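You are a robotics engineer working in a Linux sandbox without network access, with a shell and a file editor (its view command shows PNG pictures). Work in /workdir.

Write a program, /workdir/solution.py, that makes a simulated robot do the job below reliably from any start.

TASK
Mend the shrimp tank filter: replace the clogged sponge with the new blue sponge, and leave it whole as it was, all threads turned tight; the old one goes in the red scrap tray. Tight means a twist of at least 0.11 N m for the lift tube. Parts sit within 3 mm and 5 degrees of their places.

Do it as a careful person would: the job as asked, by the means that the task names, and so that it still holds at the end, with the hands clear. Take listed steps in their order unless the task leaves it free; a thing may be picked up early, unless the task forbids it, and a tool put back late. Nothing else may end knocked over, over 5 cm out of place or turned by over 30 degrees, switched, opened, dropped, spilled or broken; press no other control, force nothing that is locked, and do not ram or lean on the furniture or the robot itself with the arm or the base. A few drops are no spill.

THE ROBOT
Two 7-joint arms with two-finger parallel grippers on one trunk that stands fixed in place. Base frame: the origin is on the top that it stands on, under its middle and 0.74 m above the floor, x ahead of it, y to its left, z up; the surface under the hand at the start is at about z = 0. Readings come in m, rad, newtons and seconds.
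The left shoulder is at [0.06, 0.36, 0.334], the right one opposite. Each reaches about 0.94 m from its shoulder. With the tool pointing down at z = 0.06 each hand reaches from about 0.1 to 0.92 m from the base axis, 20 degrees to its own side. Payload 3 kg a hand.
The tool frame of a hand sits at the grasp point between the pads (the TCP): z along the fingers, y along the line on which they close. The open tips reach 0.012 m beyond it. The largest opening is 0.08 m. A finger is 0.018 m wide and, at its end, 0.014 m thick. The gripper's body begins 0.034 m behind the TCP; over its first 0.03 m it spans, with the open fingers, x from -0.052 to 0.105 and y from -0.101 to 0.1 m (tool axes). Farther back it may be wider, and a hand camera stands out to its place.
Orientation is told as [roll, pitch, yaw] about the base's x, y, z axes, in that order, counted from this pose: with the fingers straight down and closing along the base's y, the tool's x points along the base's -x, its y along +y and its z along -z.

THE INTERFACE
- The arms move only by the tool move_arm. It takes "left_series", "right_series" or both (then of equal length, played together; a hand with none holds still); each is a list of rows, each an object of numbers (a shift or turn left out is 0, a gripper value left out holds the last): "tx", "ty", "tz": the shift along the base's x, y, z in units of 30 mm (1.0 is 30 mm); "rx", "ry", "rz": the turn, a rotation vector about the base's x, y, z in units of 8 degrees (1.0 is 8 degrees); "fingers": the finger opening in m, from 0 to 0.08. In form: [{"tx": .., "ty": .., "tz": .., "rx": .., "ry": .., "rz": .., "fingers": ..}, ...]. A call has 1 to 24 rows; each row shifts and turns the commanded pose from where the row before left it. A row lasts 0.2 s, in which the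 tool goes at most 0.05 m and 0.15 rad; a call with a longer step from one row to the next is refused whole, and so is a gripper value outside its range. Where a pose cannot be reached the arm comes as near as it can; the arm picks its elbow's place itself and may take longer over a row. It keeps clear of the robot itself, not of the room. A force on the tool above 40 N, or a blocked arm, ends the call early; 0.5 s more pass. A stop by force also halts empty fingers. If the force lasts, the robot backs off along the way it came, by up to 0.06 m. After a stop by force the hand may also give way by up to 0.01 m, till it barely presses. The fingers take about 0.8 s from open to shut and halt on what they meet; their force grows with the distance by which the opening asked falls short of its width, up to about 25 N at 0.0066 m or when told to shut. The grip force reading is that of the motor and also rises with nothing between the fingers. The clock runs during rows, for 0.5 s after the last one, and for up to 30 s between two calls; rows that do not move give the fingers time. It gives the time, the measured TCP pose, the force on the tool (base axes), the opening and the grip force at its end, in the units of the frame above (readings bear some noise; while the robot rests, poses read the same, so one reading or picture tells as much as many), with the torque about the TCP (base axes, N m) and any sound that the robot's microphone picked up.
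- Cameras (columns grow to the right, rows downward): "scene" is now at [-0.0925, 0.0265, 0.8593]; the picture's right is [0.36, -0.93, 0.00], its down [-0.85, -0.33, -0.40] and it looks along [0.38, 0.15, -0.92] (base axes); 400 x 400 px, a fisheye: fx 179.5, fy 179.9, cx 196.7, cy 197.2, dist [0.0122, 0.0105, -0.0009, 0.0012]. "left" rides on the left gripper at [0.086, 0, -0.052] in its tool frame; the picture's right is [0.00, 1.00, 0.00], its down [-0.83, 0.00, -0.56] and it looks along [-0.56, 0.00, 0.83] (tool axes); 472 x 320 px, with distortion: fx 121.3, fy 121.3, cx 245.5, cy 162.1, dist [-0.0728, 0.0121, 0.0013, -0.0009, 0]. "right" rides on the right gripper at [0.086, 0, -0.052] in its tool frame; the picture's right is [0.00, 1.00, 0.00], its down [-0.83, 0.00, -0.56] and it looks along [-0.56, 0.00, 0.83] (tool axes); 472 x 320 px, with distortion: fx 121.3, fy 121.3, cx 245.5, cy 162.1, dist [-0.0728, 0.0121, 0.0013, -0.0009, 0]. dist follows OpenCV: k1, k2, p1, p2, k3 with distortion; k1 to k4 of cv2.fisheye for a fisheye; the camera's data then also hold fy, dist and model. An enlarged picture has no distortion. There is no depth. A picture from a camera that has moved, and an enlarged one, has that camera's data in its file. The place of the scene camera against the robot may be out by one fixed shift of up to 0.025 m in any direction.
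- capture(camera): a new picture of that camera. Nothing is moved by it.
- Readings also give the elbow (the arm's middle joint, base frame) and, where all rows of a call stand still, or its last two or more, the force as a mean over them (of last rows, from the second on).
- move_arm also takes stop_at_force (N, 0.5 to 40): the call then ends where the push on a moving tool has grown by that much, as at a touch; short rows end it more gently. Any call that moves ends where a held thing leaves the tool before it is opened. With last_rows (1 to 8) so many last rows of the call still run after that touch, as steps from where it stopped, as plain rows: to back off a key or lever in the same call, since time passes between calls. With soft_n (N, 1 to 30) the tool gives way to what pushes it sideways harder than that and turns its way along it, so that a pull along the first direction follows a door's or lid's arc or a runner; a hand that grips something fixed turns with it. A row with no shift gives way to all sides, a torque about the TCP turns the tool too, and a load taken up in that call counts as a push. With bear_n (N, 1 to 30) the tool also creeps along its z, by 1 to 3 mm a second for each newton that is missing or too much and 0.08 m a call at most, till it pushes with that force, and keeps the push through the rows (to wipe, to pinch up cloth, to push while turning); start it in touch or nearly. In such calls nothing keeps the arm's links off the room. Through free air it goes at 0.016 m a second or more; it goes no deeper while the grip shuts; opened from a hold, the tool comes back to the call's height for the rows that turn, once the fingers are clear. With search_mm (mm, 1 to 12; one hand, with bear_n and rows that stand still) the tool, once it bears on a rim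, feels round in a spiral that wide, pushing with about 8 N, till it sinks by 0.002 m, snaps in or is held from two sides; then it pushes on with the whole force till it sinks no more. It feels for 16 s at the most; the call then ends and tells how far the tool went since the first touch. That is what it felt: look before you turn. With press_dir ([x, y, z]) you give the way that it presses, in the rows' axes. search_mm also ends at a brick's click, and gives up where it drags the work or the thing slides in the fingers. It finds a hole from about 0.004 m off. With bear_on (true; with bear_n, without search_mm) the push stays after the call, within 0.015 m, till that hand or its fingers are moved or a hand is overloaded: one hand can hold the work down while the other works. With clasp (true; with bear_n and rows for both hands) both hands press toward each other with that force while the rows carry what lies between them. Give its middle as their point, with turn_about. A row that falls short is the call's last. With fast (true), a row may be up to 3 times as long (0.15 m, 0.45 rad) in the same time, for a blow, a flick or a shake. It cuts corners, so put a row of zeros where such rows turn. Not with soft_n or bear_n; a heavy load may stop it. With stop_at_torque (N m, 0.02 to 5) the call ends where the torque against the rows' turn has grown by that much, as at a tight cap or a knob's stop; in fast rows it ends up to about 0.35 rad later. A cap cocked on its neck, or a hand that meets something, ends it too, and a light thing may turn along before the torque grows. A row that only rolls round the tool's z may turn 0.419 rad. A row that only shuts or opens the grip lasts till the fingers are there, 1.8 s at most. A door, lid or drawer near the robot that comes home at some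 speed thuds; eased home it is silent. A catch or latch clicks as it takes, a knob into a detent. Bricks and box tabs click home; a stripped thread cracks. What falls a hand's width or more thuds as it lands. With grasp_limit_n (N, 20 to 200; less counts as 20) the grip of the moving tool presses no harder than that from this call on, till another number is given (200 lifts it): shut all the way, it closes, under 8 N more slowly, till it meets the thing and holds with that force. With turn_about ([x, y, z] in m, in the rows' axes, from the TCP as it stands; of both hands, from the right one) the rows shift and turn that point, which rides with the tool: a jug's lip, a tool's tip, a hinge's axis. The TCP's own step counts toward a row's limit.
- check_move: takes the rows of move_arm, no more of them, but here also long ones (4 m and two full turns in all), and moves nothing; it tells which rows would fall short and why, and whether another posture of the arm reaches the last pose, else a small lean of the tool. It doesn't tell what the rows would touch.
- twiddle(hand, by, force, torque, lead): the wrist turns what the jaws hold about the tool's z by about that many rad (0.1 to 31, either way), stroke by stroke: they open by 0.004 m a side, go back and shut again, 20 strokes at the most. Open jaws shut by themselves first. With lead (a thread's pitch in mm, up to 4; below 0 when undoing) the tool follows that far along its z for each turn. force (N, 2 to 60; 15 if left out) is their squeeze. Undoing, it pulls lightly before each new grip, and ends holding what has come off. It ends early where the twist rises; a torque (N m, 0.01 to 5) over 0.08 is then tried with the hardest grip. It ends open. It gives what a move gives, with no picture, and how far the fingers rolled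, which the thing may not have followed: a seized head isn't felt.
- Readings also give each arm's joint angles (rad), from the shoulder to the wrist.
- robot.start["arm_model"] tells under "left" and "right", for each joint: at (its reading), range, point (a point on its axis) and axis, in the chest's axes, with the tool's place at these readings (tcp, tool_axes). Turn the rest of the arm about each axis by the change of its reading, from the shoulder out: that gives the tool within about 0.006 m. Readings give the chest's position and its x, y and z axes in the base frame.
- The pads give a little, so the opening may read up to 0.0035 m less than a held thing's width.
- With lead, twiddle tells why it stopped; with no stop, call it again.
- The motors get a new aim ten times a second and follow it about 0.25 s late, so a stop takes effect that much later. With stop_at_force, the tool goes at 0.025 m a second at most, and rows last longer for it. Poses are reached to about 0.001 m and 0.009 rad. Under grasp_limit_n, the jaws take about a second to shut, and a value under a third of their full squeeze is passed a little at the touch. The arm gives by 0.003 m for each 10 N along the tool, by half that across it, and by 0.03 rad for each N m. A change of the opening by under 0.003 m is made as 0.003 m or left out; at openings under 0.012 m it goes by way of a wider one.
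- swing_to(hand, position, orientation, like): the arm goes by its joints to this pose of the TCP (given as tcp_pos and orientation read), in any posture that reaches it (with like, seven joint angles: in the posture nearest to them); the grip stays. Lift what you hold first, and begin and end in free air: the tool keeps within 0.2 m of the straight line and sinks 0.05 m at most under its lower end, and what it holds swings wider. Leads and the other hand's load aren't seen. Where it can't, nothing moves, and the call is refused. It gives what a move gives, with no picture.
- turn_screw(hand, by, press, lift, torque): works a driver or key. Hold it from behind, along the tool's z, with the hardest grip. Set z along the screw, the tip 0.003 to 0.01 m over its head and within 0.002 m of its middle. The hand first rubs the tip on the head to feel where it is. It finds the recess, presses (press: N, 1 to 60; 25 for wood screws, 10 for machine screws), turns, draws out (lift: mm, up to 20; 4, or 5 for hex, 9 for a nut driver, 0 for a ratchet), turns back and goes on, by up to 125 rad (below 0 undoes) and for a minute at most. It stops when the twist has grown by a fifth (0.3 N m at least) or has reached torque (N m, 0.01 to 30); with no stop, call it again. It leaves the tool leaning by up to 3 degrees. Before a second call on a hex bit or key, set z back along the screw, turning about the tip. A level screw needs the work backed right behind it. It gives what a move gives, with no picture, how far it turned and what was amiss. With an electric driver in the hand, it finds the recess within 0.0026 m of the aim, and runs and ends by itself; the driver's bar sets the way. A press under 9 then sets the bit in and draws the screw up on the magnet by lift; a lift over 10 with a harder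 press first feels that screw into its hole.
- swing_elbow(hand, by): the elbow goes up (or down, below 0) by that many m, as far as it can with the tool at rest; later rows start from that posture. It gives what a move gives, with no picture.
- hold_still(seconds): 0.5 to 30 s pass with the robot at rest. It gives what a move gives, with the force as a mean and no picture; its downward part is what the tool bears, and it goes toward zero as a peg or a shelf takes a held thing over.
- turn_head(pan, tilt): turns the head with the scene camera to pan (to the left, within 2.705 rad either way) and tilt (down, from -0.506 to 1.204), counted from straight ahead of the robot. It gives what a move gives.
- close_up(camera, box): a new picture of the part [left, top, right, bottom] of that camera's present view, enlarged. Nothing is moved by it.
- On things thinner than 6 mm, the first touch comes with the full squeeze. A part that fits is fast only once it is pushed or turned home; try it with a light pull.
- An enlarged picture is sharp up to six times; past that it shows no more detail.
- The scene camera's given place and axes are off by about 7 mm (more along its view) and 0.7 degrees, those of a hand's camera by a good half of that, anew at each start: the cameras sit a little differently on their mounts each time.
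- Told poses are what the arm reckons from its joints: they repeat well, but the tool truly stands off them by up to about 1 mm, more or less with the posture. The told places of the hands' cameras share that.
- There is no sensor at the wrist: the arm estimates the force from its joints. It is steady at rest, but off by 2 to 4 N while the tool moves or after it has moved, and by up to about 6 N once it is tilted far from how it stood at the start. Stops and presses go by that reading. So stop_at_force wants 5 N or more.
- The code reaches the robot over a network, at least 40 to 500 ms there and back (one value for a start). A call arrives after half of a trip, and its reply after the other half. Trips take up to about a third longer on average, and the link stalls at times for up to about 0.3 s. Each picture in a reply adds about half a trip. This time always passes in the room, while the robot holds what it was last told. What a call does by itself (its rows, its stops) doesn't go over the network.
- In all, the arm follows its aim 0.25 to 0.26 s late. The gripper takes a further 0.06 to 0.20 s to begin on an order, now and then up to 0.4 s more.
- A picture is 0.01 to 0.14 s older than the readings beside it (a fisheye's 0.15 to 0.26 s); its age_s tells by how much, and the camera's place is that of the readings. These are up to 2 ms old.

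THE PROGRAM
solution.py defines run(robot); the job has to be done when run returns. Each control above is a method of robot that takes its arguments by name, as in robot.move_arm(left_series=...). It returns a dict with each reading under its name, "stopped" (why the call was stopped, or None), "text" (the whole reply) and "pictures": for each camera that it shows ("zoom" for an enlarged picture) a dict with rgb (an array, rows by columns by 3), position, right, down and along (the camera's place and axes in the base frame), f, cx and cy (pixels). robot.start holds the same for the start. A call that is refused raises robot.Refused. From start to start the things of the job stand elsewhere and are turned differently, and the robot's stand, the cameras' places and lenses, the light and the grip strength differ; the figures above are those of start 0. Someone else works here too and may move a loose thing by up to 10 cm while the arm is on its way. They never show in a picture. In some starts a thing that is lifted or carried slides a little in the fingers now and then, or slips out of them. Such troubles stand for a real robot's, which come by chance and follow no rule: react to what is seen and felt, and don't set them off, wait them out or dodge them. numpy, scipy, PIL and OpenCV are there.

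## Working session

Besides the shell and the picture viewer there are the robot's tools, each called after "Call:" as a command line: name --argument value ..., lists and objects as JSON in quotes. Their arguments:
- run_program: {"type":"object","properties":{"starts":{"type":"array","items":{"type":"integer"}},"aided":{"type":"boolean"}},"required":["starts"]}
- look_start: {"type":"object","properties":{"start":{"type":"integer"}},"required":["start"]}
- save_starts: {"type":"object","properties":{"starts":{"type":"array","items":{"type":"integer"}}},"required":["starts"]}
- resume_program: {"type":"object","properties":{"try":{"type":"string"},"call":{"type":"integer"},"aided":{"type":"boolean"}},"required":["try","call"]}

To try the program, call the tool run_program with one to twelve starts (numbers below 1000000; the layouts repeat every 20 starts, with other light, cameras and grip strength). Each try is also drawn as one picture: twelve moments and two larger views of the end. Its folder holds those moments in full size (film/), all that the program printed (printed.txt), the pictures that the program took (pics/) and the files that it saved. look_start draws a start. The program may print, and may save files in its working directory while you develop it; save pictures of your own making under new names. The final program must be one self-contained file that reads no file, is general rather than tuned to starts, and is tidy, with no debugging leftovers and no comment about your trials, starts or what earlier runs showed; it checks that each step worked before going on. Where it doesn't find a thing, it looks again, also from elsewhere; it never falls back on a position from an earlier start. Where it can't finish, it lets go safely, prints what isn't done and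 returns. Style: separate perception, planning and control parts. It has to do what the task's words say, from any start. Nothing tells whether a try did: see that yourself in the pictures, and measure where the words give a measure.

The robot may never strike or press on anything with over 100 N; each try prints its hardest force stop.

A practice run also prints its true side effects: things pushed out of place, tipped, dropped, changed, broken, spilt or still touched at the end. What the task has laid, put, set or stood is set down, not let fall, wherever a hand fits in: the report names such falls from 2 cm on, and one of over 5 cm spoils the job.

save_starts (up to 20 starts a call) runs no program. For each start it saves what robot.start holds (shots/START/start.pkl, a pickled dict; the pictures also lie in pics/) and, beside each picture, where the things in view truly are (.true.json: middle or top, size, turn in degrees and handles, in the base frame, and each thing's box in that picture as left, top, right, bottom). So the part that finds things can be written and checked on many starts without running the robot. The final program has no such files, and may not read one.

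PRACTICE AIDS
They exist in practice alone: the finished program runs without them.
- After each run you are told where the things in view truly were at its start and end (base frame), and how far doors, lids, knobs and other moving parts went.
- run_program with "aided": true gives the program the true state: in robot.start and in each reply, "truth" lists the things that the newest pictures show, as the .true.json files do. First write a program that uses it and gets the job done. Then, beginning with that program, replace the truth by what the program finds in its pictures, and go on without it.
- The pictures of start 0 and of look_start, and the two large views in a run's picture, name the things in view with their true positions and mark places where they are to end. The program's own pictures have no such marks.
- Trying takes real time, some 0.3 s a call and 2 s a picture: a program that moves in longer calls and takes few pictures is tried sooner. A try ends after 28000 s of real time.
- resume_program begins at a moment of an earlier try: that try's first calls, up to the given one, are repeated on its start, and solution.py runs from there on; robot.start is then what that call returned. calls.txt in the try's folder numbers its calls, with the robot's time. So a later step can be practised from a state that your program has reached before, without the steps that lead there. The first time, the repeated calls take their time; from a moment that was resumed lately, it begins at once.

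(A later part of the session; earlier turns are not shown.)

```bash
cd /workdir && wc runs/015_start56/trace.txt && head -c 14000 runs/015_start56/trace.txt
```

```text
  395  4283 25927 runs/015_start56/trace.txt
   0    0.0 == survey 
   6    8.3  match_filter score 0.87
   7    8.3   match_part blue sponge score 0.92 err [ 1.2 -4.8 -0. ] tilt 0/0
   8    8.3  match_filter score 0.86
  12   14.2  match_filter score 0.80
  16   17.2  match_filter score 0.85
  17   19.6 survey ferr [ 1.9 -5.6] y-75 tray [-3.1 -1.5] far 3
  17   19.6 == calibrate 
  36   33.0 calibrate [ 0.9 -1.2 -7.6] [0.07, 0.4, 0.16] ferr [-0.5  1.2] y-75 range [199.7 279.7]
  36   33.0 == unscrew 
  40   38.8    match_filter score 0.88
  40   38.8   check_filter ferr [-0.5  1.1] y-75
  40   38.8   match_on_stem lift tube score 0.89 z 0.1221 err [-0.6  1.1  0.1] tilt 0/0
  40   38.8  measure_tube rise 0.0001 [[0.196, 0.266, 0.157] y-75 t0]
  45   45.0    match_filter score 0.83
  45   45.0   check_filter ferr [-0.7  0.9] y-75
  45   45.0   match_on_stem lift tube score 0.84 z 0.1225 err [-0.7  0.8  0.5] tilt 0/0
  45   45.0  measure_tube rise 0.0005 [[0.196, 0.266, 0.157] y-75 t0]
  54   55.7  twist None head 357 z 0.1713 F 2.3 T -0.01
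  58   59.9    match_filter score 0.85
  58   59.9   check_filter ferr [-1.   1.1] y-74
  58   59.9   match_on_stem lift tube score 0.85 z 0.1231 err [-1.   1.1  0.1] tilt 0/0
  58   59.9  measure_tube rise 0.0011 [[0.197, 0.266, 0.158] y6 t0]
  64   67.9  twist None head 357 z 0.1715 F -0.4 T -0.05
  68   72.0    match_filter score 0.84
  68   72.0   check_filter ferr [-0.5  1.1] y-74
  68   72.0   match_on_stem lift tube score 0.85 z 0.1239 err [-0.7  1.1  0.9] tilt 0/0
  68   72.0  measure_tube rise 0.0019 [[0.197, 0.266, 0.158] y85 t0]
  75   81.4  twist None head 357 z 0.1719 F -3.6 T 0.03
  79   86.2    match_filter score 0.84
  79   86.2   check_filter ferr [0.  0.9] y-74
  79   86.2   match_on_stem lift tube score 0.85 z 0.1239 err [-0.2  1.2 -0.1] tilt 0/0
  79   86.2  measure_tube rise 0.0019 [[0.197, 0.266, 0.159] y166 t0]
  84   93.2  twist None head 357 z 0.1734 F -0.8 T -0.09
  88   97.2    match_filter score 0.83
  88   97.2   check_filter ferr [-0.2  1.3] y-71
  88   97.2   match_on_stem lift tube score 0.83 z 0.1252 err [-0.3  0.8  0.2] tilt 0/0
  88   97.2  measure_tube rise 0.0032 [[0.199, 0.267, 0.16] y-114 t0]
  96  107.0  twist None head 357 z 0.1734 F 0.7 T -0.08
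 100  111.2    match_filter score 0.84
 100  111.2   check_filter ferr [-0.8  1.1] y-71
 100  111.2   match_on_stem lift tube score 0.84 z 0.1258 err [-1.   1.1  0.8] tilt 0/0
 100  111.2  measure_tube rise 0.0038 [[0.2, 0.267, 0.16] y-35 t0]
 105  118.3  twist None head 357 z 0.1745 F -0.8 T -0.07
 109  122.3    match_filter score 0.83
 109  122.3   check_filter ferr [-0.2  1.3] y-71
 109  122.3   match_on_stem lift tube score 0.82 z 0.1265 err [-0.5  1.2  0.5] tilt 0/0
 109  122.3  measure_tube rise 0.0045 [[0.2, 0.267, 0.161] y44 t0]
 114  129.3  twist None head 357 z 0.1752 F 0.5 T -0.13
 118  133.3    match_filter score 0.83
 118  133.3   check_filter ferr [-0.8  1.3] y-71
 118  133.3   match_on_stem lift tube score 0.83 z 0.1271 err [-1.   1.2  0.1] tilt 0/0
 118  133.3  measure_tube rise 0.0051 [[0.201, 0.267, 0.162] y124 t0]
 125  142.2  twist None head 357 z 0.1758 F -1.6 T -0.11
 129  146.5    match_filter score 0.84
 129  146.5   check_filter ferr [-0.2  0.4] y-71
 129  146.5   match_on_stem lift tube score 0.83 z 0.1276 err [-0.2  0.4  0.6] tilt 0/0
 129  146.5  measure_tube rise 0.0056 [[0.201, 0.268, 0.162] y-156 t0]
 135  154.4  twist None head 357 z 0.1764 F 0.9 T -0.13
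 139  158.4    match_filter score 0.83
 139  158.4   check_filter ferr [0.2 0.8] y-71
 139  158.4   match_on_stem lift tube score 0.82 z 0.1285 err [0.1 0.5 0.5] tilt 0/0
 139  158.4  measure_tube rise 0.0065 [[0.201, 0.268, 0.163] y-77 t0]
 144  165.4  twist None head 357 z 0.1773 F 2.2 T -0.07
 148  169.4    match_filter score 0.83
 148  169.4   check_filter ferr [-0.8  0.9] y-71
 148  169.4   match_on_stem lift tube score 0.83 z 0.1293 err [-0.9  0.7  0.3] tilt 0/0
 148  169.4  measure_tube rise 0.0073 [[0.202, 0.268, 0.164] y3 t0]
 153  176.4  twist None head 357 z 0.1771 F -0.6 T -0.1
 157  180.6    match_filter score 0.82
 157  180.6   check_filter ferr [-0.6  0.9] y-70
 157  180.6   match_on_stem lift tube score 0.83 z 0.1299 err [-0.8  0.7  0.9] tilt 0/0
 157  180.6  measure_tube rise 0.0079 [[0.203, 0.269, 0.164] y83 t0]
 163  188.7  twist None head 357 z 0.1787 F 0.5 T -0.01
 167  192.9    match_filter score 0.81
 167  192.9   check_filter ferr [-0.   0.8] y-67
 167  192.9   match_on_stem lift tube score 0.81 z 0.1305 err [-0.3  0.8  0.5] tilt 0/0
 167  192.9  measure_tube rise 0.0085 [[0.204, 0.27, 0.165] y163 t0]
 173  200.8  twist None head 357 z 0.1793 F -2.1 T -0.03
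 177  204.8    match_filter score 0.81
 177  204.8   check_filter ferr [-0.1  1.1] y-67
 177  204.8   match_on_stem lift tube score 0.81 z 0.1311 err [-0.3  1.   1.1] tilt 0/0
 177  204.8  measure_tube rise 0.0091 [[0.204, 0.27, 0.165] y-117 t0]
 182  211.9  twist None head 357 z 0.1798 F -1.2 T -0.06
 186  215.9    match_filter score 0.80
 186  215.9   check_filter ferr [-0.7  0.8] y-67
 186  215.9   match_on_stem lift tube score 0.81 z 0.1316 err [-0.9  0.6  0.6] tilt 0/0
 186  215.9  measure_tube rise 0.0096 [[0.205, 0.27, 0.166] y-37 t0]
 194  225.7  twist None head 357 z 0.1799 F -0.2 T 0.0
 200  231.0    fit_held 0.86 lean 0.3 
 200  231.0   check_hold lift tube d[ 0.5  0.  -0. ] tilt 0.0 op 0.0211 f40.2 err [-1.  -0.2  0.5] tilt 0/1
 200  231.0  tube_comes_off True
 200  231.0 == park lift tube
 205  242.9  approach rel 90 tilt 0 at [235.4 -45.2  48. ]
 207  242.9   fit_held 0.86 lean 0.3 
 207  242.9  check_hold lift tube d[ 0.1  0.  -0.1] tilt 0.0 op 0.0211 f39.7 err [-0.2  0.2  0. ] tilt 0/0
 211  249.7  STOP move_arm {'stop_at_force': 6} stopped in row 8 (right hand): the force on the tool changed by as much as was asked; the commanded pose now l [0.2354, -0.0449, 0.0489] [-0.5, 0.9, 1.0]
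 214  252.9  match_part lift tube score 0.88 err [-0.2  0.7 -0. ] tilt 0/0
 214  252.9 == take top plate 
 217  257.6  approach rel 110 tilt 0 at [204.3 270.8 124.5]
 220  258.7   match_filter score 0.75
 220  258.7  check_filter ferr [0.1 0.5] y-67
 226  268.2   fit_held 0.66 lean 0.4 
 226  268.2   fit_held 0.66 lean 0.4 {'wide': True}
 226  268.2  check_hold top plate d[-0.6  0.   0.6] tilt 0.0 op 0.0287 f40.5 err [-0.7  0.   0.6] tilt 0/0
 227  268.2   fit_held 0.62 lean 0.4 
 227  268.2   fit_held 0.62 lean 0.4 {'wide': True}
 227  268.2  check_hold top plate d[-0.6  0.   0.5] tilt 0.0 op 0.0287 f40.5 err [-0.7  0.   0.5] tilt 0/0
 227  268.2 == park top plate
 231  277.5  approach rel 100 tilt 0 at [509.5 135.3  18. ]
 233  277.5   fit_held 0.83 lean 0.2 
 233  277.5  check_hold top plate d[0.  0.  0.9] tilt 0.0 op 0.0287 f39.8 err [-1.5  0.8  1.2] tilt 0/0
 236  283.4  STOP move_arm {'stop_at_force': 6} stopped in row 8 (right hand): the force on the tool changed by as much as was asked; the commanded pose now l [0.5102, 0.1361, 0.0189] [0.4, 0.0, 0.4]
 239  286.6  match_part top plate score 0.85 err [-0.2  1.2  0. ] tilt 0/0
 239  286.6 == take white sponge 
 241  290.5  approach rel 70 tilt 45 at [207.6 268.9  98. ]
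 244  291.8   match_filter score 0.86
 244  291.8  check_filter ferr [-0.3  0.4] y-67
 248  299.3  STOP move_arm {} stopped in row 1 (right hand): the held thing left the tool; the commanded pose is now the measured one [0.2071, 0.2684, 0.0975] [0.7, -1.8, -0.5]
 251  303.7  STOP move_arm {} stopped in row 1 (right hand): the held thing left the tool; the commanded pose is now the measured one [0.2064, 0.2687, 0.1499] [0.2, -1.3, -0.6]
 254  305.8   fit_held 0.93 lean 2.5 
 254  305.8  check_hold white sponge d[ 0.7  0.  -9.7] tilt 44.9 op 0.0464 f1.5 err [-0.4  0.6  1.5] tilt 0/2
 256  307.3   fit_held 0.90 lean 2.3 
 256  307.3  check_hold white sponge d[  0.2   0.  -11.3] tilt 44.9 op 0.0464 f0.8 err [-0.3  0.3 -0. ] tilt 0/2
 258  308.6   fit_held 0.91 lean 2.1 
 258  308.6  check_hold white sponge d[  0.4   0.  -11.3] tilt 44.9 op 0.0464 f1.7 err [-0.5  0.4 -0.2] tilt 0/2
 258  308.6 == park white sponge
 262  316.2  approach rel 100 tilt 45 at [378.1 133.7  29.3]
 264  316.2   fit_held 0.83 lean 2.1 
 264  316.2  check_hold white sponge d[  0.2   0.  -11.4] tilt 44.9 op 0.0464 f1.7 err [ 0.3 -0.   0.1] tilt 0/1
 270  325.4  match_part white sponge score 0.94 err [ 0.1  0.6 -0. ] tilt 0/0
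 270  325.4 == take clogged sponge 
 272  328.7  approach rel 70 tilt 45 at [207.3 268.8  65. ]
 275  329.8   match_filter score 0.86
 275  329.8  check_filter ferr [-0.2  0.3] y-67
 280  341.3  STOP move_arm {} stopped in row 10 (right hand): the held thing left the tool; the commanded pose is now the measured one [0.2074, 0.2688, 0.1528] [0.5, -1.3, -1.3]
 281  341.3   fit_held 0.87 lean 0.6 
 281  341.3  check_hold clogged sponge d[ 0.4  0.  -2.4] tilt 44.9 op 0.0522 f0.6 err [-0.4  0.6  0.4] tilt 0/0
 283  343.8  STOP move_arm {} stopped in row 1 (right hand): the held thing left the tool; the commanded pose is now the measured one [0.2075, 0.2687, 0.1527] [0.5, -1.3, -1.4]
 286  347.2   fit_held 0.31 lean 1.7 
 286  347.2   fit_held 0.84 lean 6.6 {'wide': True}
 286  347.2  check_hold clogged sponge d[ -2.8   0.  -25.9] tilt 44.9 op 0.0465 f2.7 err [-0.8 -0.4  1.6] tilt 0/7
 288  349.1   fit_held 0.82 lean 6.4 
 288  349.1  check_hold clogged sponge d[ -3.5   0.  -28.2] tilt 44.9 op 0.0464 f2.9 err [-0.1  0.3 -0.6] tilt 0/7
 290  350.4   fit_held 0.72 lean 5.8 
 290  350.4   fit_held 0.82 lean 6.7 {'wide': True}
 290  350.4  check_hold clogged sponge d[ -3.2   0.  -27.7] tilt 44.9 op 0.0464 f2.6 err [-0.6  0.2  0.4] tilt 0/7
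 290  350.4 == scrap clogged sponge
 294  359.2  approach rel 60 tilt 45 at [431.8  13.8  52.7]
 296  359.2   fit_held 0.62 lean 2.8 
 296  359.2   fit_held 0.83 lean 7.9 {'wide': True}
 296  359.2  check_hold clogged sponge d[ -0.4   0.  -28. ] tilt 37.3 op 0.0464 f2.4 err [-0.3  0.6 -0.2] tilt 8/9
 302  369.3  match_part clogged sponge score 0.83 err [-0.3  1.  -0. ] tilt 0/0
 302  369.3 == take blue sponge 
 304  372.7  approach rel 90 tilt 45 at [261.9 114.   21. ]
 307  373.9  match_part blue sponge score 0.95 err [ 0.4  0.2 -0. ] tilt 0/0
 311  379.2  match_part blue sponge score 0.92 err [ 0.5  0.3 -0. ] tilt 0/0
 314  382.3   fit_held 0.91 lean 0.5 
 314  382.3  check_hold blue sponge d[-0.   0.   0.4] tilt 44.8 op 0.0464 f1.6 err [ 0.5 -0.1  0.3] tilt 0/0
 315  382.3   fit_held 0.92 lean 0.5 
 315  382.3  check_hold blue sponge d[ 0.   0.  -0.1] tilt 44.8 op 0.0464 f1.6 err [ 0.5 -0.1 -0.2] tilt 0/0
 315  382.3 == mount blue sponge
 320  387.4   fit_held 0.89 lean 0.5 
 320  387.4  check_hold blue sponge d[-0.   0.   0.6] tilt 44.8 op 0.0464 f1.7 err [-0.4  0.1  0.1] tilt 0/0
 322  387.4   match_filter score 0.87
 322  387.4  check_filter ferr [-0.9  0.7] y-67
 327  392.4   fit_held 0.87 lean 0.3 
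 327  392.4  check_hold blue sponge d[0.4 0.  0.8] tilt 44.8 op 0.0464 f1.3 err [ 0.1 -0.6  0.1] tilt 0/0
 331  397.5    fit_held 0.87 lean 0.4 
 331  397.5   check_hold blue sponge d[-0.1  0.   0.5] tilt 44.8 op 0.0464 f1.1 err [0.2 0.1 0.1] tilt 0/0
 331  397.5  feel_down [0. 0. 0.]
 335  402.7    fit_held 0.44 lean 0.7 
 335  402.7    fit_held 0.58 lean 13.4 {'wide': True}
 335  402.7   check_hold blue sponge d[ -8.4   0.  -23.7] tilt 58.5 op 0.0524 f0.2 err [ 4.  -1.9 44.8] tilt 13/0
 335  402.7  feel_down [0. 0. 0.]
 337  406.6  STOP move_arm {'stop_at_force': 6} stopped in row 1 (right hand): the force on the tool changed by as much as was asked; the commanded pose now l [0.2088, 0.2673, 0.0938] [-0.4, -2.5, -1.0]
 340  410.7   match_on_stem blue sponge score 0.94 z 0.0443 err [-0.3  0.4  0.3] tilt 0/0
 340  410.7   match_on_stem blue sponge score 0.35 z 0.1149 err [-1.  -0.4 70.9] tilt 0/0
 340  410.7 == take white sponge 
 345  421.8  approach rel 260 tilt 45 at [372.9 137.6  18. ]
 348  422.9  match_part white sponge score 0.92 err [-0.6  1.2 -0. ] tilt 0/0
 353  429.4  match_part white sponge score 0.84 err [-0.3  1.1  0. ] tilt 0/0
 355  432.1  STOP move_arm {} stopped in row 3 (right hand): the held thing left the tool; the commanded pose is now the measured one [0.3723, 0.138, 0.0306] [-1.5, 1.2, -1.7]
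 356  432.1   fit_held 0.83 lean 0.9 
 356  432.1  check_hold white sponge d[-0.4  0.  -0.1] tilt 45.0 op 0.0460 f1.4 err [-0.8  1.3  0.5] tilt 0/0
 358  433.4   fit_held 0.88 lean 1.1 
 358  433.4  check_hold white sponge d[-0.7  0.   0.2] tilt 45.0 op 0.0460 f0.9 err [-0.8  0.3  0.4] tilt 0/0
 359  433.4   fit_held 0.87 lean 1.0 
 359  433.4  check_hold white sponge d[-0.7  0.  -0.1] tilt 45.0 op 0.0460 f0.9 err [-0.8  0.3  0.1] tilt 0/0
 359  433.4 == mount white sponge
 365  443.0   fit_held 0.90 lean 1.1 
 365  443.0  check_hold white sponge d[-0.9  0.  -0.5] tilt 45.0 op 0.0460 f0.9 err [ 0.1 -0.2 -0.3] tilt 0/0
 367  443.0   match_filter score 0.91
 367  443.0  check_filter ferr [-0.8  0.7] y-67
 372  448.0   fit_held 0.95 lean 1.1 
 372  448.0  check_hold white sponge d[-0.6  0.  -0.4] tilt 45.0 op 0.0460 f1.8 err [-0.1 -0.  -0. ] tilt 0/0
 377  454.1    fit_held 0.93 lean 1.4 
 377  454.1   check_hold white sponge d[-0.7  0.  -0.2] tilt 45.0 op 0.0460 f1.2 err [-0.1 -0.3  0.4] tilt 0/0
 377  454.1  feel_down [0. 0. 0.]
 383  461.2    fit_held 0.48 lean 1.6 
 383  461.2    fit_held 0.68 lean 5.6 {'wide': True}
 383  461.2   check_hold white sponge d[ -0.8   0.  -21.9] tilt 45.0 op 0.0519 f0.0 err [-1.   0.9 12. ] tilt 0/0
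 383  461.2  feel_down [0. 0. 0.]
 388  468.8   match_on_stem white sponge score 0.93 z 0.0805 err [-0.1  1.1  0.5] tilt 0/0
 388  468.8   match_on_stem white sponge score 0.40 z 0.1141 err [ 2.1  3.5 34.1] tilt 0/0
 388  468.8 == take top plate 
 390  472.6  approach rel 120 tilt 0 at [510.8 136.2  18.5]
 393  473.8  match_part top plate score 0.82 err [0.2 1.2 0. ] tilt 0/0
 398  480.1  match_part top plate score 0.72 err [0.3 1.  0. ] tilt 0/0
 401  483.4   fit_held 0.80 lean 0.5 
 401  483.4  check_hold top plate d[0.8 0.  0.7] tilt -0.0 op 0.0289 f40.1 err [-1.3  0.2  0.6] tilt 0/0
 402  483.4   fit_held 0.81 lean 0.5 
 402  48
```

```bash
cd /workdir && awk '$1>=402' runs/015_start56/trace.txt | grep -v -E "match_filter|match_on_stem lift" | cut -c1-200
```

```text
 402  483.4   fit_held 0.81 lean 0.5 
 402  483.4  check_hold top plate d[0.9 0.  0.8] tilt -0.0 op 0.0289 f40.1 err [-1.4  0.3  0.7] tilt 0/0
 402  483.4 == mount top plate
 408  493.2   fit_held 0.66 lean 0.2 
 408  493.2   fit_held 0.66 lean 0.2 {'wide': True}
 408  493.2  check_hold top plate d[0.2 0.  0.5] tilt 0.0 op 0.0289 f40.3 err [-0.7 -0.1  0.5] tilt 0/0
 410  493.2  check_filter ferr [-1.  -0.1] y-67
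 413  495.7   fit_held 0.62 lean 0.2 
 413  495.7   fit_held 0.62 lean 0.2 {'wide': True}
 413  495.7  check_hold top plate d[0.5 0.  0.7] tilt -0.0 op 0.0289 f39.9 err [-1.  -0.2  0.5] tilt 0/0
 415  501.5  feel_down [0. 0. 0.]
 420  508.7   match_on_stem top plate score 0.70 z 0.1063 err [-0.4  0.3  0.3] tilt 0/0
 420  508.7   match_on_stem top plate score 0.36 z 0.1163 err [-3.6 -0.2 10.3] tilt 0/0
 420  508.7 == take lift tube 
 425  515.7  approach rel 90 tilt 0 at [235.8 -44.3  48. ]
 428  516.8  match_part lift tube score 0.88 err [-0.6  0.6  0. ] tilt 0/0
 433  523.1  match_part lift tube score 0.82 err [0.  0.2 0. ] tilt 0/0
 436  526.7   fit_held 0.86 lean 0.7 
 436  526.7  check_hold lift tube d[-0.5  0.   0.4] tilt -0.1 op 0.0211 f39.7 err [ 0.5 -0.3  0.5] tilt 0/0
 437  526.7   fit_held 0.83 lean 0.7 
 437  526.7  check_hold lift tube d[-0.5  0.   0.4] tilt -0.1 op 0.0211 f39.7 err [ 0.4 -0.3  0.5] tilt 0/0
 437  526.7 == mount lift tube
 444  540.9   fit_held 0.87 lean 1.1 
 444  540.9  check_hold lift tube d[-0.4  0.   0.3] tilt -0.1 op 0.0211 f40.1 err [-1.6  0.   0.1] tilt 0/0
 446  540.9  check_filter ferr [-1.6  0.7] y-67
 449  543.2   fit_held 0.86 lean 1.3 
 449  543.2  check_hold lift tube d[-0.7  0.  -0.1] tilt -0.1 op 0.0211 f39.7 err [-1.7 -0.1  0. ] tilt 0/0
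 452  547.8  feel_down [0. 0. 0.]
 454  551.5  STOP move_arm {'stop_at_force': 6} stopped in row 9 (right hand): the force on the tool changed by as much as was asked; the commanded pose now l [0.2034, 0.2717, 0.1794] [-0.8, -0.5, 1.1
 457  556.5   twist None head 277 z 0.1791 F 1.1 T -0.06
 459  558.0    check_filter ferr [-0.8  0.6] y-70
 459  558.0   measure_tube rise 0.0092 [[0.205, 0.273, 0.165] y-37 t0]
 462  561.3    check_filter ferr [-1.4  0.5] y-70
 462  561.3   measure_tube rise 0.0089 [[0.205, 0.273, 0.165] y-37 t0]
 470  572.2   twist None head 277 z 0.1777 F 0.4 T 0.02
 472  573.6    check_filter ferr [-0.9  1.1] y-70
 472  573.6   measure_tube rise 0.0084 [[0.205, 0.273, 0.165] y-116 t0]
 475  576.9    check_filter ferr [-1.4  1.1] y-70
 475  576.9   measure_tube rise 0.0085 [[0.205, 0.273, 0.165] y-116 t0]
 482  587.0   twist None head 277 z 0.1775 F -0.2 T -0.06
 484  588.1    check_filter ferr [-1.2  0.6] y-70
 484  588.1   measure_tube rise 0.0077 [[0.205, 0.274, 0.164] y164 t0]
 487  591.4    check_filter ferr [-1.4  0.6] y-70
 487  591.4   measure_tube rise 0.0077 [[0.205, 0.274, 0.164] y164 t0]
 491  598.2   twist None head 277 z 0.1763 F 0.9 T -0.08
 493  599.4    check_filter ferr [-1.2  1.4] y-70
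 493  599.4   measure_tube rise 0.0072 [[0.205, 0.274, 0.163] y85 t0]
 496  602.7    check_filter ferr [-1.   0.7] y-70
 496  602.7   measure_tube rise 0.0069 [[0.205, 0.274, 0.163] y85 t0]
 501  610.4   twist None head 277 z 0.1760 F 1.1 T 0.0
 503  611.6    check_filter ferr [-0.4  1.5] y-71
 503  611.6   measure_tube rise 0.0063 [[0.204, 0.274, 0.163] y5 t0]
 506  614.9    check_filter ferr [-0.9  1.2] y-71
 506  614.9   measure_tube rise 0.0064 [[0.204, 0.274, 0.163] y5 t0]
 512  623.5   twist None head 277 z 0.1752 F -0.3 T -0.01
 514  624.6    check_filter ferr [-0.7  0.8] y-71
 514  624.6   measure_tube rise 0.0058 [[0.204, 0.275, 0.162] y-75 t0]
 517  628.0    check_filter ferr [-1.4  0.8] y-71
 517  628.0   measure_tube rise 0.0057 [[0.204, 0.275, 0.162] y-75 t0]
 524  637.5   twist None head 277 z 0.1741 F 0.1 T -0.01
 526  638.9    check_filter ferr [-0.9  1.2] y-71
 526  638.9   measure_tube rise 0.0051 [[0.204, 0.275, 0.161] y-155 t0]
 529  642.2    check_filter ferr [-1.2  1.2] y-71
 529  642.2   measure_tube rise 0.0046 [[0.204, 0.275, 0.161] y-155 t0]
 533  650.9   twist None head 277 z 0.1743 F 2.4 T 0.08
 535  652.3    check_filter ferr [-1.1  1.1] y-72
 535  652.3   measure_tube rise 0.0045 [[0.204, 0.276, 0.161] y126 t0]
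 538  655.6    check_filter ferr [-1.4  0.6] y-72
 538  655.6   measure_tube rise 0.0043 [[0.204, 0.276, 0.161] y126 t0]
 542  662.3   twist None head 277 z 0.1734 F 1.1 T -0.01
 544  663.5    check_filter ferr [-0.1  0.6] y-72
 544  663.5   measure_tube rise 0.0035 [[0.203, 0.276, 0.16] y45 t0]
 547  666.8    check_filter ferr [-0.9  1. ] y-72
 547  666.8   measure_tube rise 0.0037 [[0.203, 0.276, 0.16] y45 t0]
 551  673.5   twist None head 277 z 0.1725 F -0.5 T 0.06
 553  674.7    check_filter ferr [-0.3  1.6] y-72
 553  674.7   measure_tube rise 0.0032 [[0.203, 0.276, 0.159] y-35 t0]
 556  678.0    check_filter ferr [-0.5  1.3] y-72
 556  678.0   measure_tube rise 0.0030 [[0.203, 0.276, 0.159] y-35 t0]
 560  684.8   twist None head 277 z 0.1725 F -1.0 T 0.02
 562  686.1    check_filter ferr [-0.5  1.1] y-73
 562  686.1   measure_tube rise 0.0025 [[0.203, 0.277, 0.159] y-115 t0]
 565  689.5    check_filter ferr [-0.9  0.7] y-73
 565  689.5   measure_tube rise 0.0022 [[0.203, 0.277, 0.159] y-115 t0]
 569  696.4   twist None head 277 z 0.1713 F 1.3 T -0.06
 571  697.5    check_filter ferr [-1.1  1.1] y-73
 571  697.5   measure_tube rise 0.0019 [[0.203, 0.277, 0.158] y165 t0]
 574  700.8    check_filter ferr [-1.   1.1] y-73
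 574  700.8   measure_tube rise 0.0015 [[0.203, 0.277, 0.158] y165 t0]
 578  708.4   twist None head 277 z 0.1721 F 2.5 T 0.07
 580  709.7    check_filter ferr [-1.2  0.8] y-73
 580  709.7   measure_tube rise 0.0013 [[0.203, 0.278, 0.157] y85 t0]
 583  713.0    check_filter ferr [-1.3  0.6] y-73
 583  713.0   measure_tube rise 0.0010 [[0.203, 0.278, 0.157] y85 t0]
 589  723.3   twist None head 277 z 0.1703 F 2.5 T -0.07
 591  724.4    check_filter ferr [-0.8  1. ] y-73
 591  724.4   measure_tube rise 0.0006 [[0.203, 0.278, 0.157] y5 t0]
 594  727.7    check_filter ferr [-1.2  0.9] y-73
 594  727.7   measure_tube rise 0.0006 [[0.203, 0.278, 0.157] y5 t0]
 598  734.5   twist None head 277 z 0.1708 F 1.8 T -0.05
 600  735.6    check_filter ferr [-0.5  1.2] y-81
 600  735.6   measure_tube rise 0.0008 [[0.204, 0.28, 0.157] y-75 t0]
 603  738.9    check_filter ferr [-0.5  0.9] y-81
 603  738.9   measure_tube rise 0.0004 [[0.204, 0.28, 0.157] y-75 t0]
 606  744.6    STOP move_arm {'stop_at_torque': 0.25} stopped in row 6 (right hand): the torque grew by the amount asked; the commanded pose is now the measured one [0.2041, 0.2822, 0.1696] [1.2, 0.5,
 606  744.6   twist torque head 318 z 0.1696 F -0.7 T -0.11
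 608  747.2    STOP move_arm {'stop_at_torque': 0.25} stopped in row 3 (right hand): the torque grew by the amount asked; the commanded pose is now the measured one [0.2026, 0.2833, 0.1696] [0.6, -0.1
 608  747.2   twist torque head 306 z 0.1696 F 1.3 T -0.12
 610  749.5    STOP move_arm {'stop_at_torque': 0.25} stopped in row 3 (right hand): the torque grew by the amount asked; the commanded pose is now the measured one [0.203, 0.2843, 0.1699] [2.7, -0.2,
 610  749.5   twist torque head 299 z 0.1699 F -0.4 T -0.04
 612  750.7    check_filter ferr [-0.2  1. ] y-144
 612  750.7   measure_tube rise 0.0005 [[0.204, 0.284, 0.157] y-132 t0]
 613  753.3 == inspect 
 618  760.0  check_filter ferr [-0.9  1.3] y-144
 618  760.0  match_on_stem blue sponge score 0.94 z 0.0467 err [-1.1  0.4  2.7] tilt 0/0
 618  760.0  match_on_stem white sponge score 0.96 z 0.0806 err [-1.5  1.6  0.6] tilt 0/0
 618  760.0  match_on_stem top plate score 0.96 z 0.1045 err [-1.9  1.9 -1.5] tilt 0/0
 618  760.0 PRINT The filter is mended and the clogged sponge is in the scrap tray.
```

```bash
cd /workdir && ls runs/015_start42 && grep -E "twist |check_filter|STOP|==|!!|measure_tube" runs/015_start42/trace.txt | awk '$1<120 || $1>400' | cut -c1-220
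```

```text
calls.txt
film
film.png
log.pkl
map.png
pics
printed.txt
solution.py
trace.txt
   0    0.0 == survey 
  17   17.4 == calibrate 
  44   36.5 == unscrew 
  48   41.5   check_filter ferr [-0.5  0.1] y-55
  48   41.5  measure_tube rise -0.0001 [[0.234, 0.142, 0.157] y-55 t0]
  53   47.1   check_filter ferr [-0.5  0.2] y-55
  53   47.1  measure_tube rise 0.0002 [[0.234, 0.142, 0.157] y-55 t0]
  58   55.8  twist None head 410 z 0.1724 F 2.7 T 0.09
  62   61.0   check_filter ferr [-0.4  0.3] y-55
  62   61.0  measure_tube rise 0.0023 [[0.234, 0.142, 0.159] y-176 t0]
  71   72.8  twist None head 410 z 0.1741 F 1.9 T -0.05
  75   78.0   check_filter ferr [-0.6  0.7] y-55
  75   78.0  measure_tube rise 0.0044 [[0.234, 0.142, 0.161] y64 t0]
  84   90.1  twist None head 410 z 0.1766 F 0.1 T -0.02
  88   95.4   check_filter ferr [-0.2  0.8] y-52
  88   95.4  measure_tube rise 0.0062 [[0.233, 0.144, 0.163] y-56 t0]
  95  105.5  twist None head 410 z 0.1787 F 1.9 T 0.11
 100  112.0   check_filter ferr [-1.1  0.6] y-51
 100  112.0  measure_tube rise 0.0085 [[0.234, 0.145, 0.165] y-176 t0]
 105  120.8  twist None head 410 z 0.1798 F -0.3 T 0.07
 111  125.4 == park lift tube
 403  455.3  check_filter ferr [-0.4  0.4] y-51
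 413  465.9  STOP move_arm {'stop_at_force': 6} stopped in row 9 (right hand): the force on the tool changed by as much as was asked; the commanded pose now l [0.2339, 0.1463, 0.1792] [-0.5, -1.1, 1.3]
 417  476.3   twist None head 170 z 0.1773 F 2.1 T 0.09
 419  477.8    check_filter ferr [-0.6 -0.3] y-54
 419  477.8   measure_tube rise 0.0076 [[0.233, 0.148, 0.164] y-178 t0]
 423  483.1    check_filter ferr [-0.4 -0.2] y-54
 423  483.1   measure_tube rise 0.0074 [[0.233, 0.148, 0.164] y-178 t0]
 428  496.3   twist None head 170 z 0.1762 F 4.9 T 0.13
 430  497.7    check_filter ferr [-0.9 -0.2] y-54
 430  497.7   measure_tube rise 0.0054 [[0.233, 0.148, 0.162] y-57 t0]
 434  502.9    check_filter ferr [-0.7  0.1] y-54
 434  502.9   measure_tube rise 0.0053 [[0.233, 0.148, 0.162] y-57 t0]
 439  514.6   twist None head 170 z 0.1731 F 1.7 T 0.08
 441  515.7    check_filter ferr [-0.5  0. ] y-55
 441  515.7   measure_tube rise 0.0037 [[0.232, 0.148, 0.16] y63 t0]
 444  520.2    check_filter ferr [-0.3  0.2] y-55
 444  520.2   measure_tube rise 0.0035 [[0.232, 0.148, 0.16] y63 t0]
 450  532.2   twist None head 170 z 0.1710 F 2.1 T 0.13
 452  533.2    check_filter ferr [-0.8 -0. ] y-56
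 452  533.2   measure_tube rise 0.0014 [[0.232, 0.149, 0.158] y-178 t0]
 455  537.8    check_filter ferr [-0.5  0.1] y-56
 455  537.8   measure_tube rise 0.0014 [[0.232, 0.149, 0.158] y-178 t0]
 460  551.2   twist None head 170 z 0.1697 F 1.4 T 0.1
 462  552.2    check_filter ferr [-1.2  0.5] y-56
 462  552.2   measure_tube rise 0.0002 [[0.232, 0.149, 0.157] y-58 t0]
 465  556.7    check_filter ferr [-0.4  0.5] y-56
 465  556.7   measure_tube rise 0.0001 [[0.232, 0.149, 0.157] y-58 t0]
 468  564.4    STOP move_arm {'stop_at_torque': 0.25} stopped in row 17 (right hand): the torque grew by the amount asked; the commanded pose is now the measured on [0.2308, 0.1503, 0.1683] [-2.0, -5.9, 5.5]
 468  564.4   twist torque head 292 z 0.1683 F 5.5 T 0.07
 470  566.4    STOP move_arm {'stop_at_torque': 0.25} stopped in row 2 (right hand): the torque grew by the amount asked; the commanded pose is now the measured one [0.2309, 0.151, 0.1681] [0.2, 0.9, -0.4]
 470  566.4   twist torque head 289 z 0.1681 F -0.4 T 0.09
 472  568.6    STOP move_arm {'stop_at_torque': 0.25} stopped in row 3 (right hand): the torque grew by the amount asked; the commanded pose is now the measured one [0.2325, 0.1511, 0.1683] [0.2, 1.4, 0.1]
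 472  568.6   twist torque head 278 z 0.1683 F 0.1 T 0.04
 474  569.6    check_filter ferr [0.3 1.1] y-114
 474  569.6   measure_tube rise 0.0001 [[0.232, 0.15, 0.157] y178 t0]
 475  571.9 == inspect 
 479  577.1  check_filter ferr [-0.7  1.3] y-114
```

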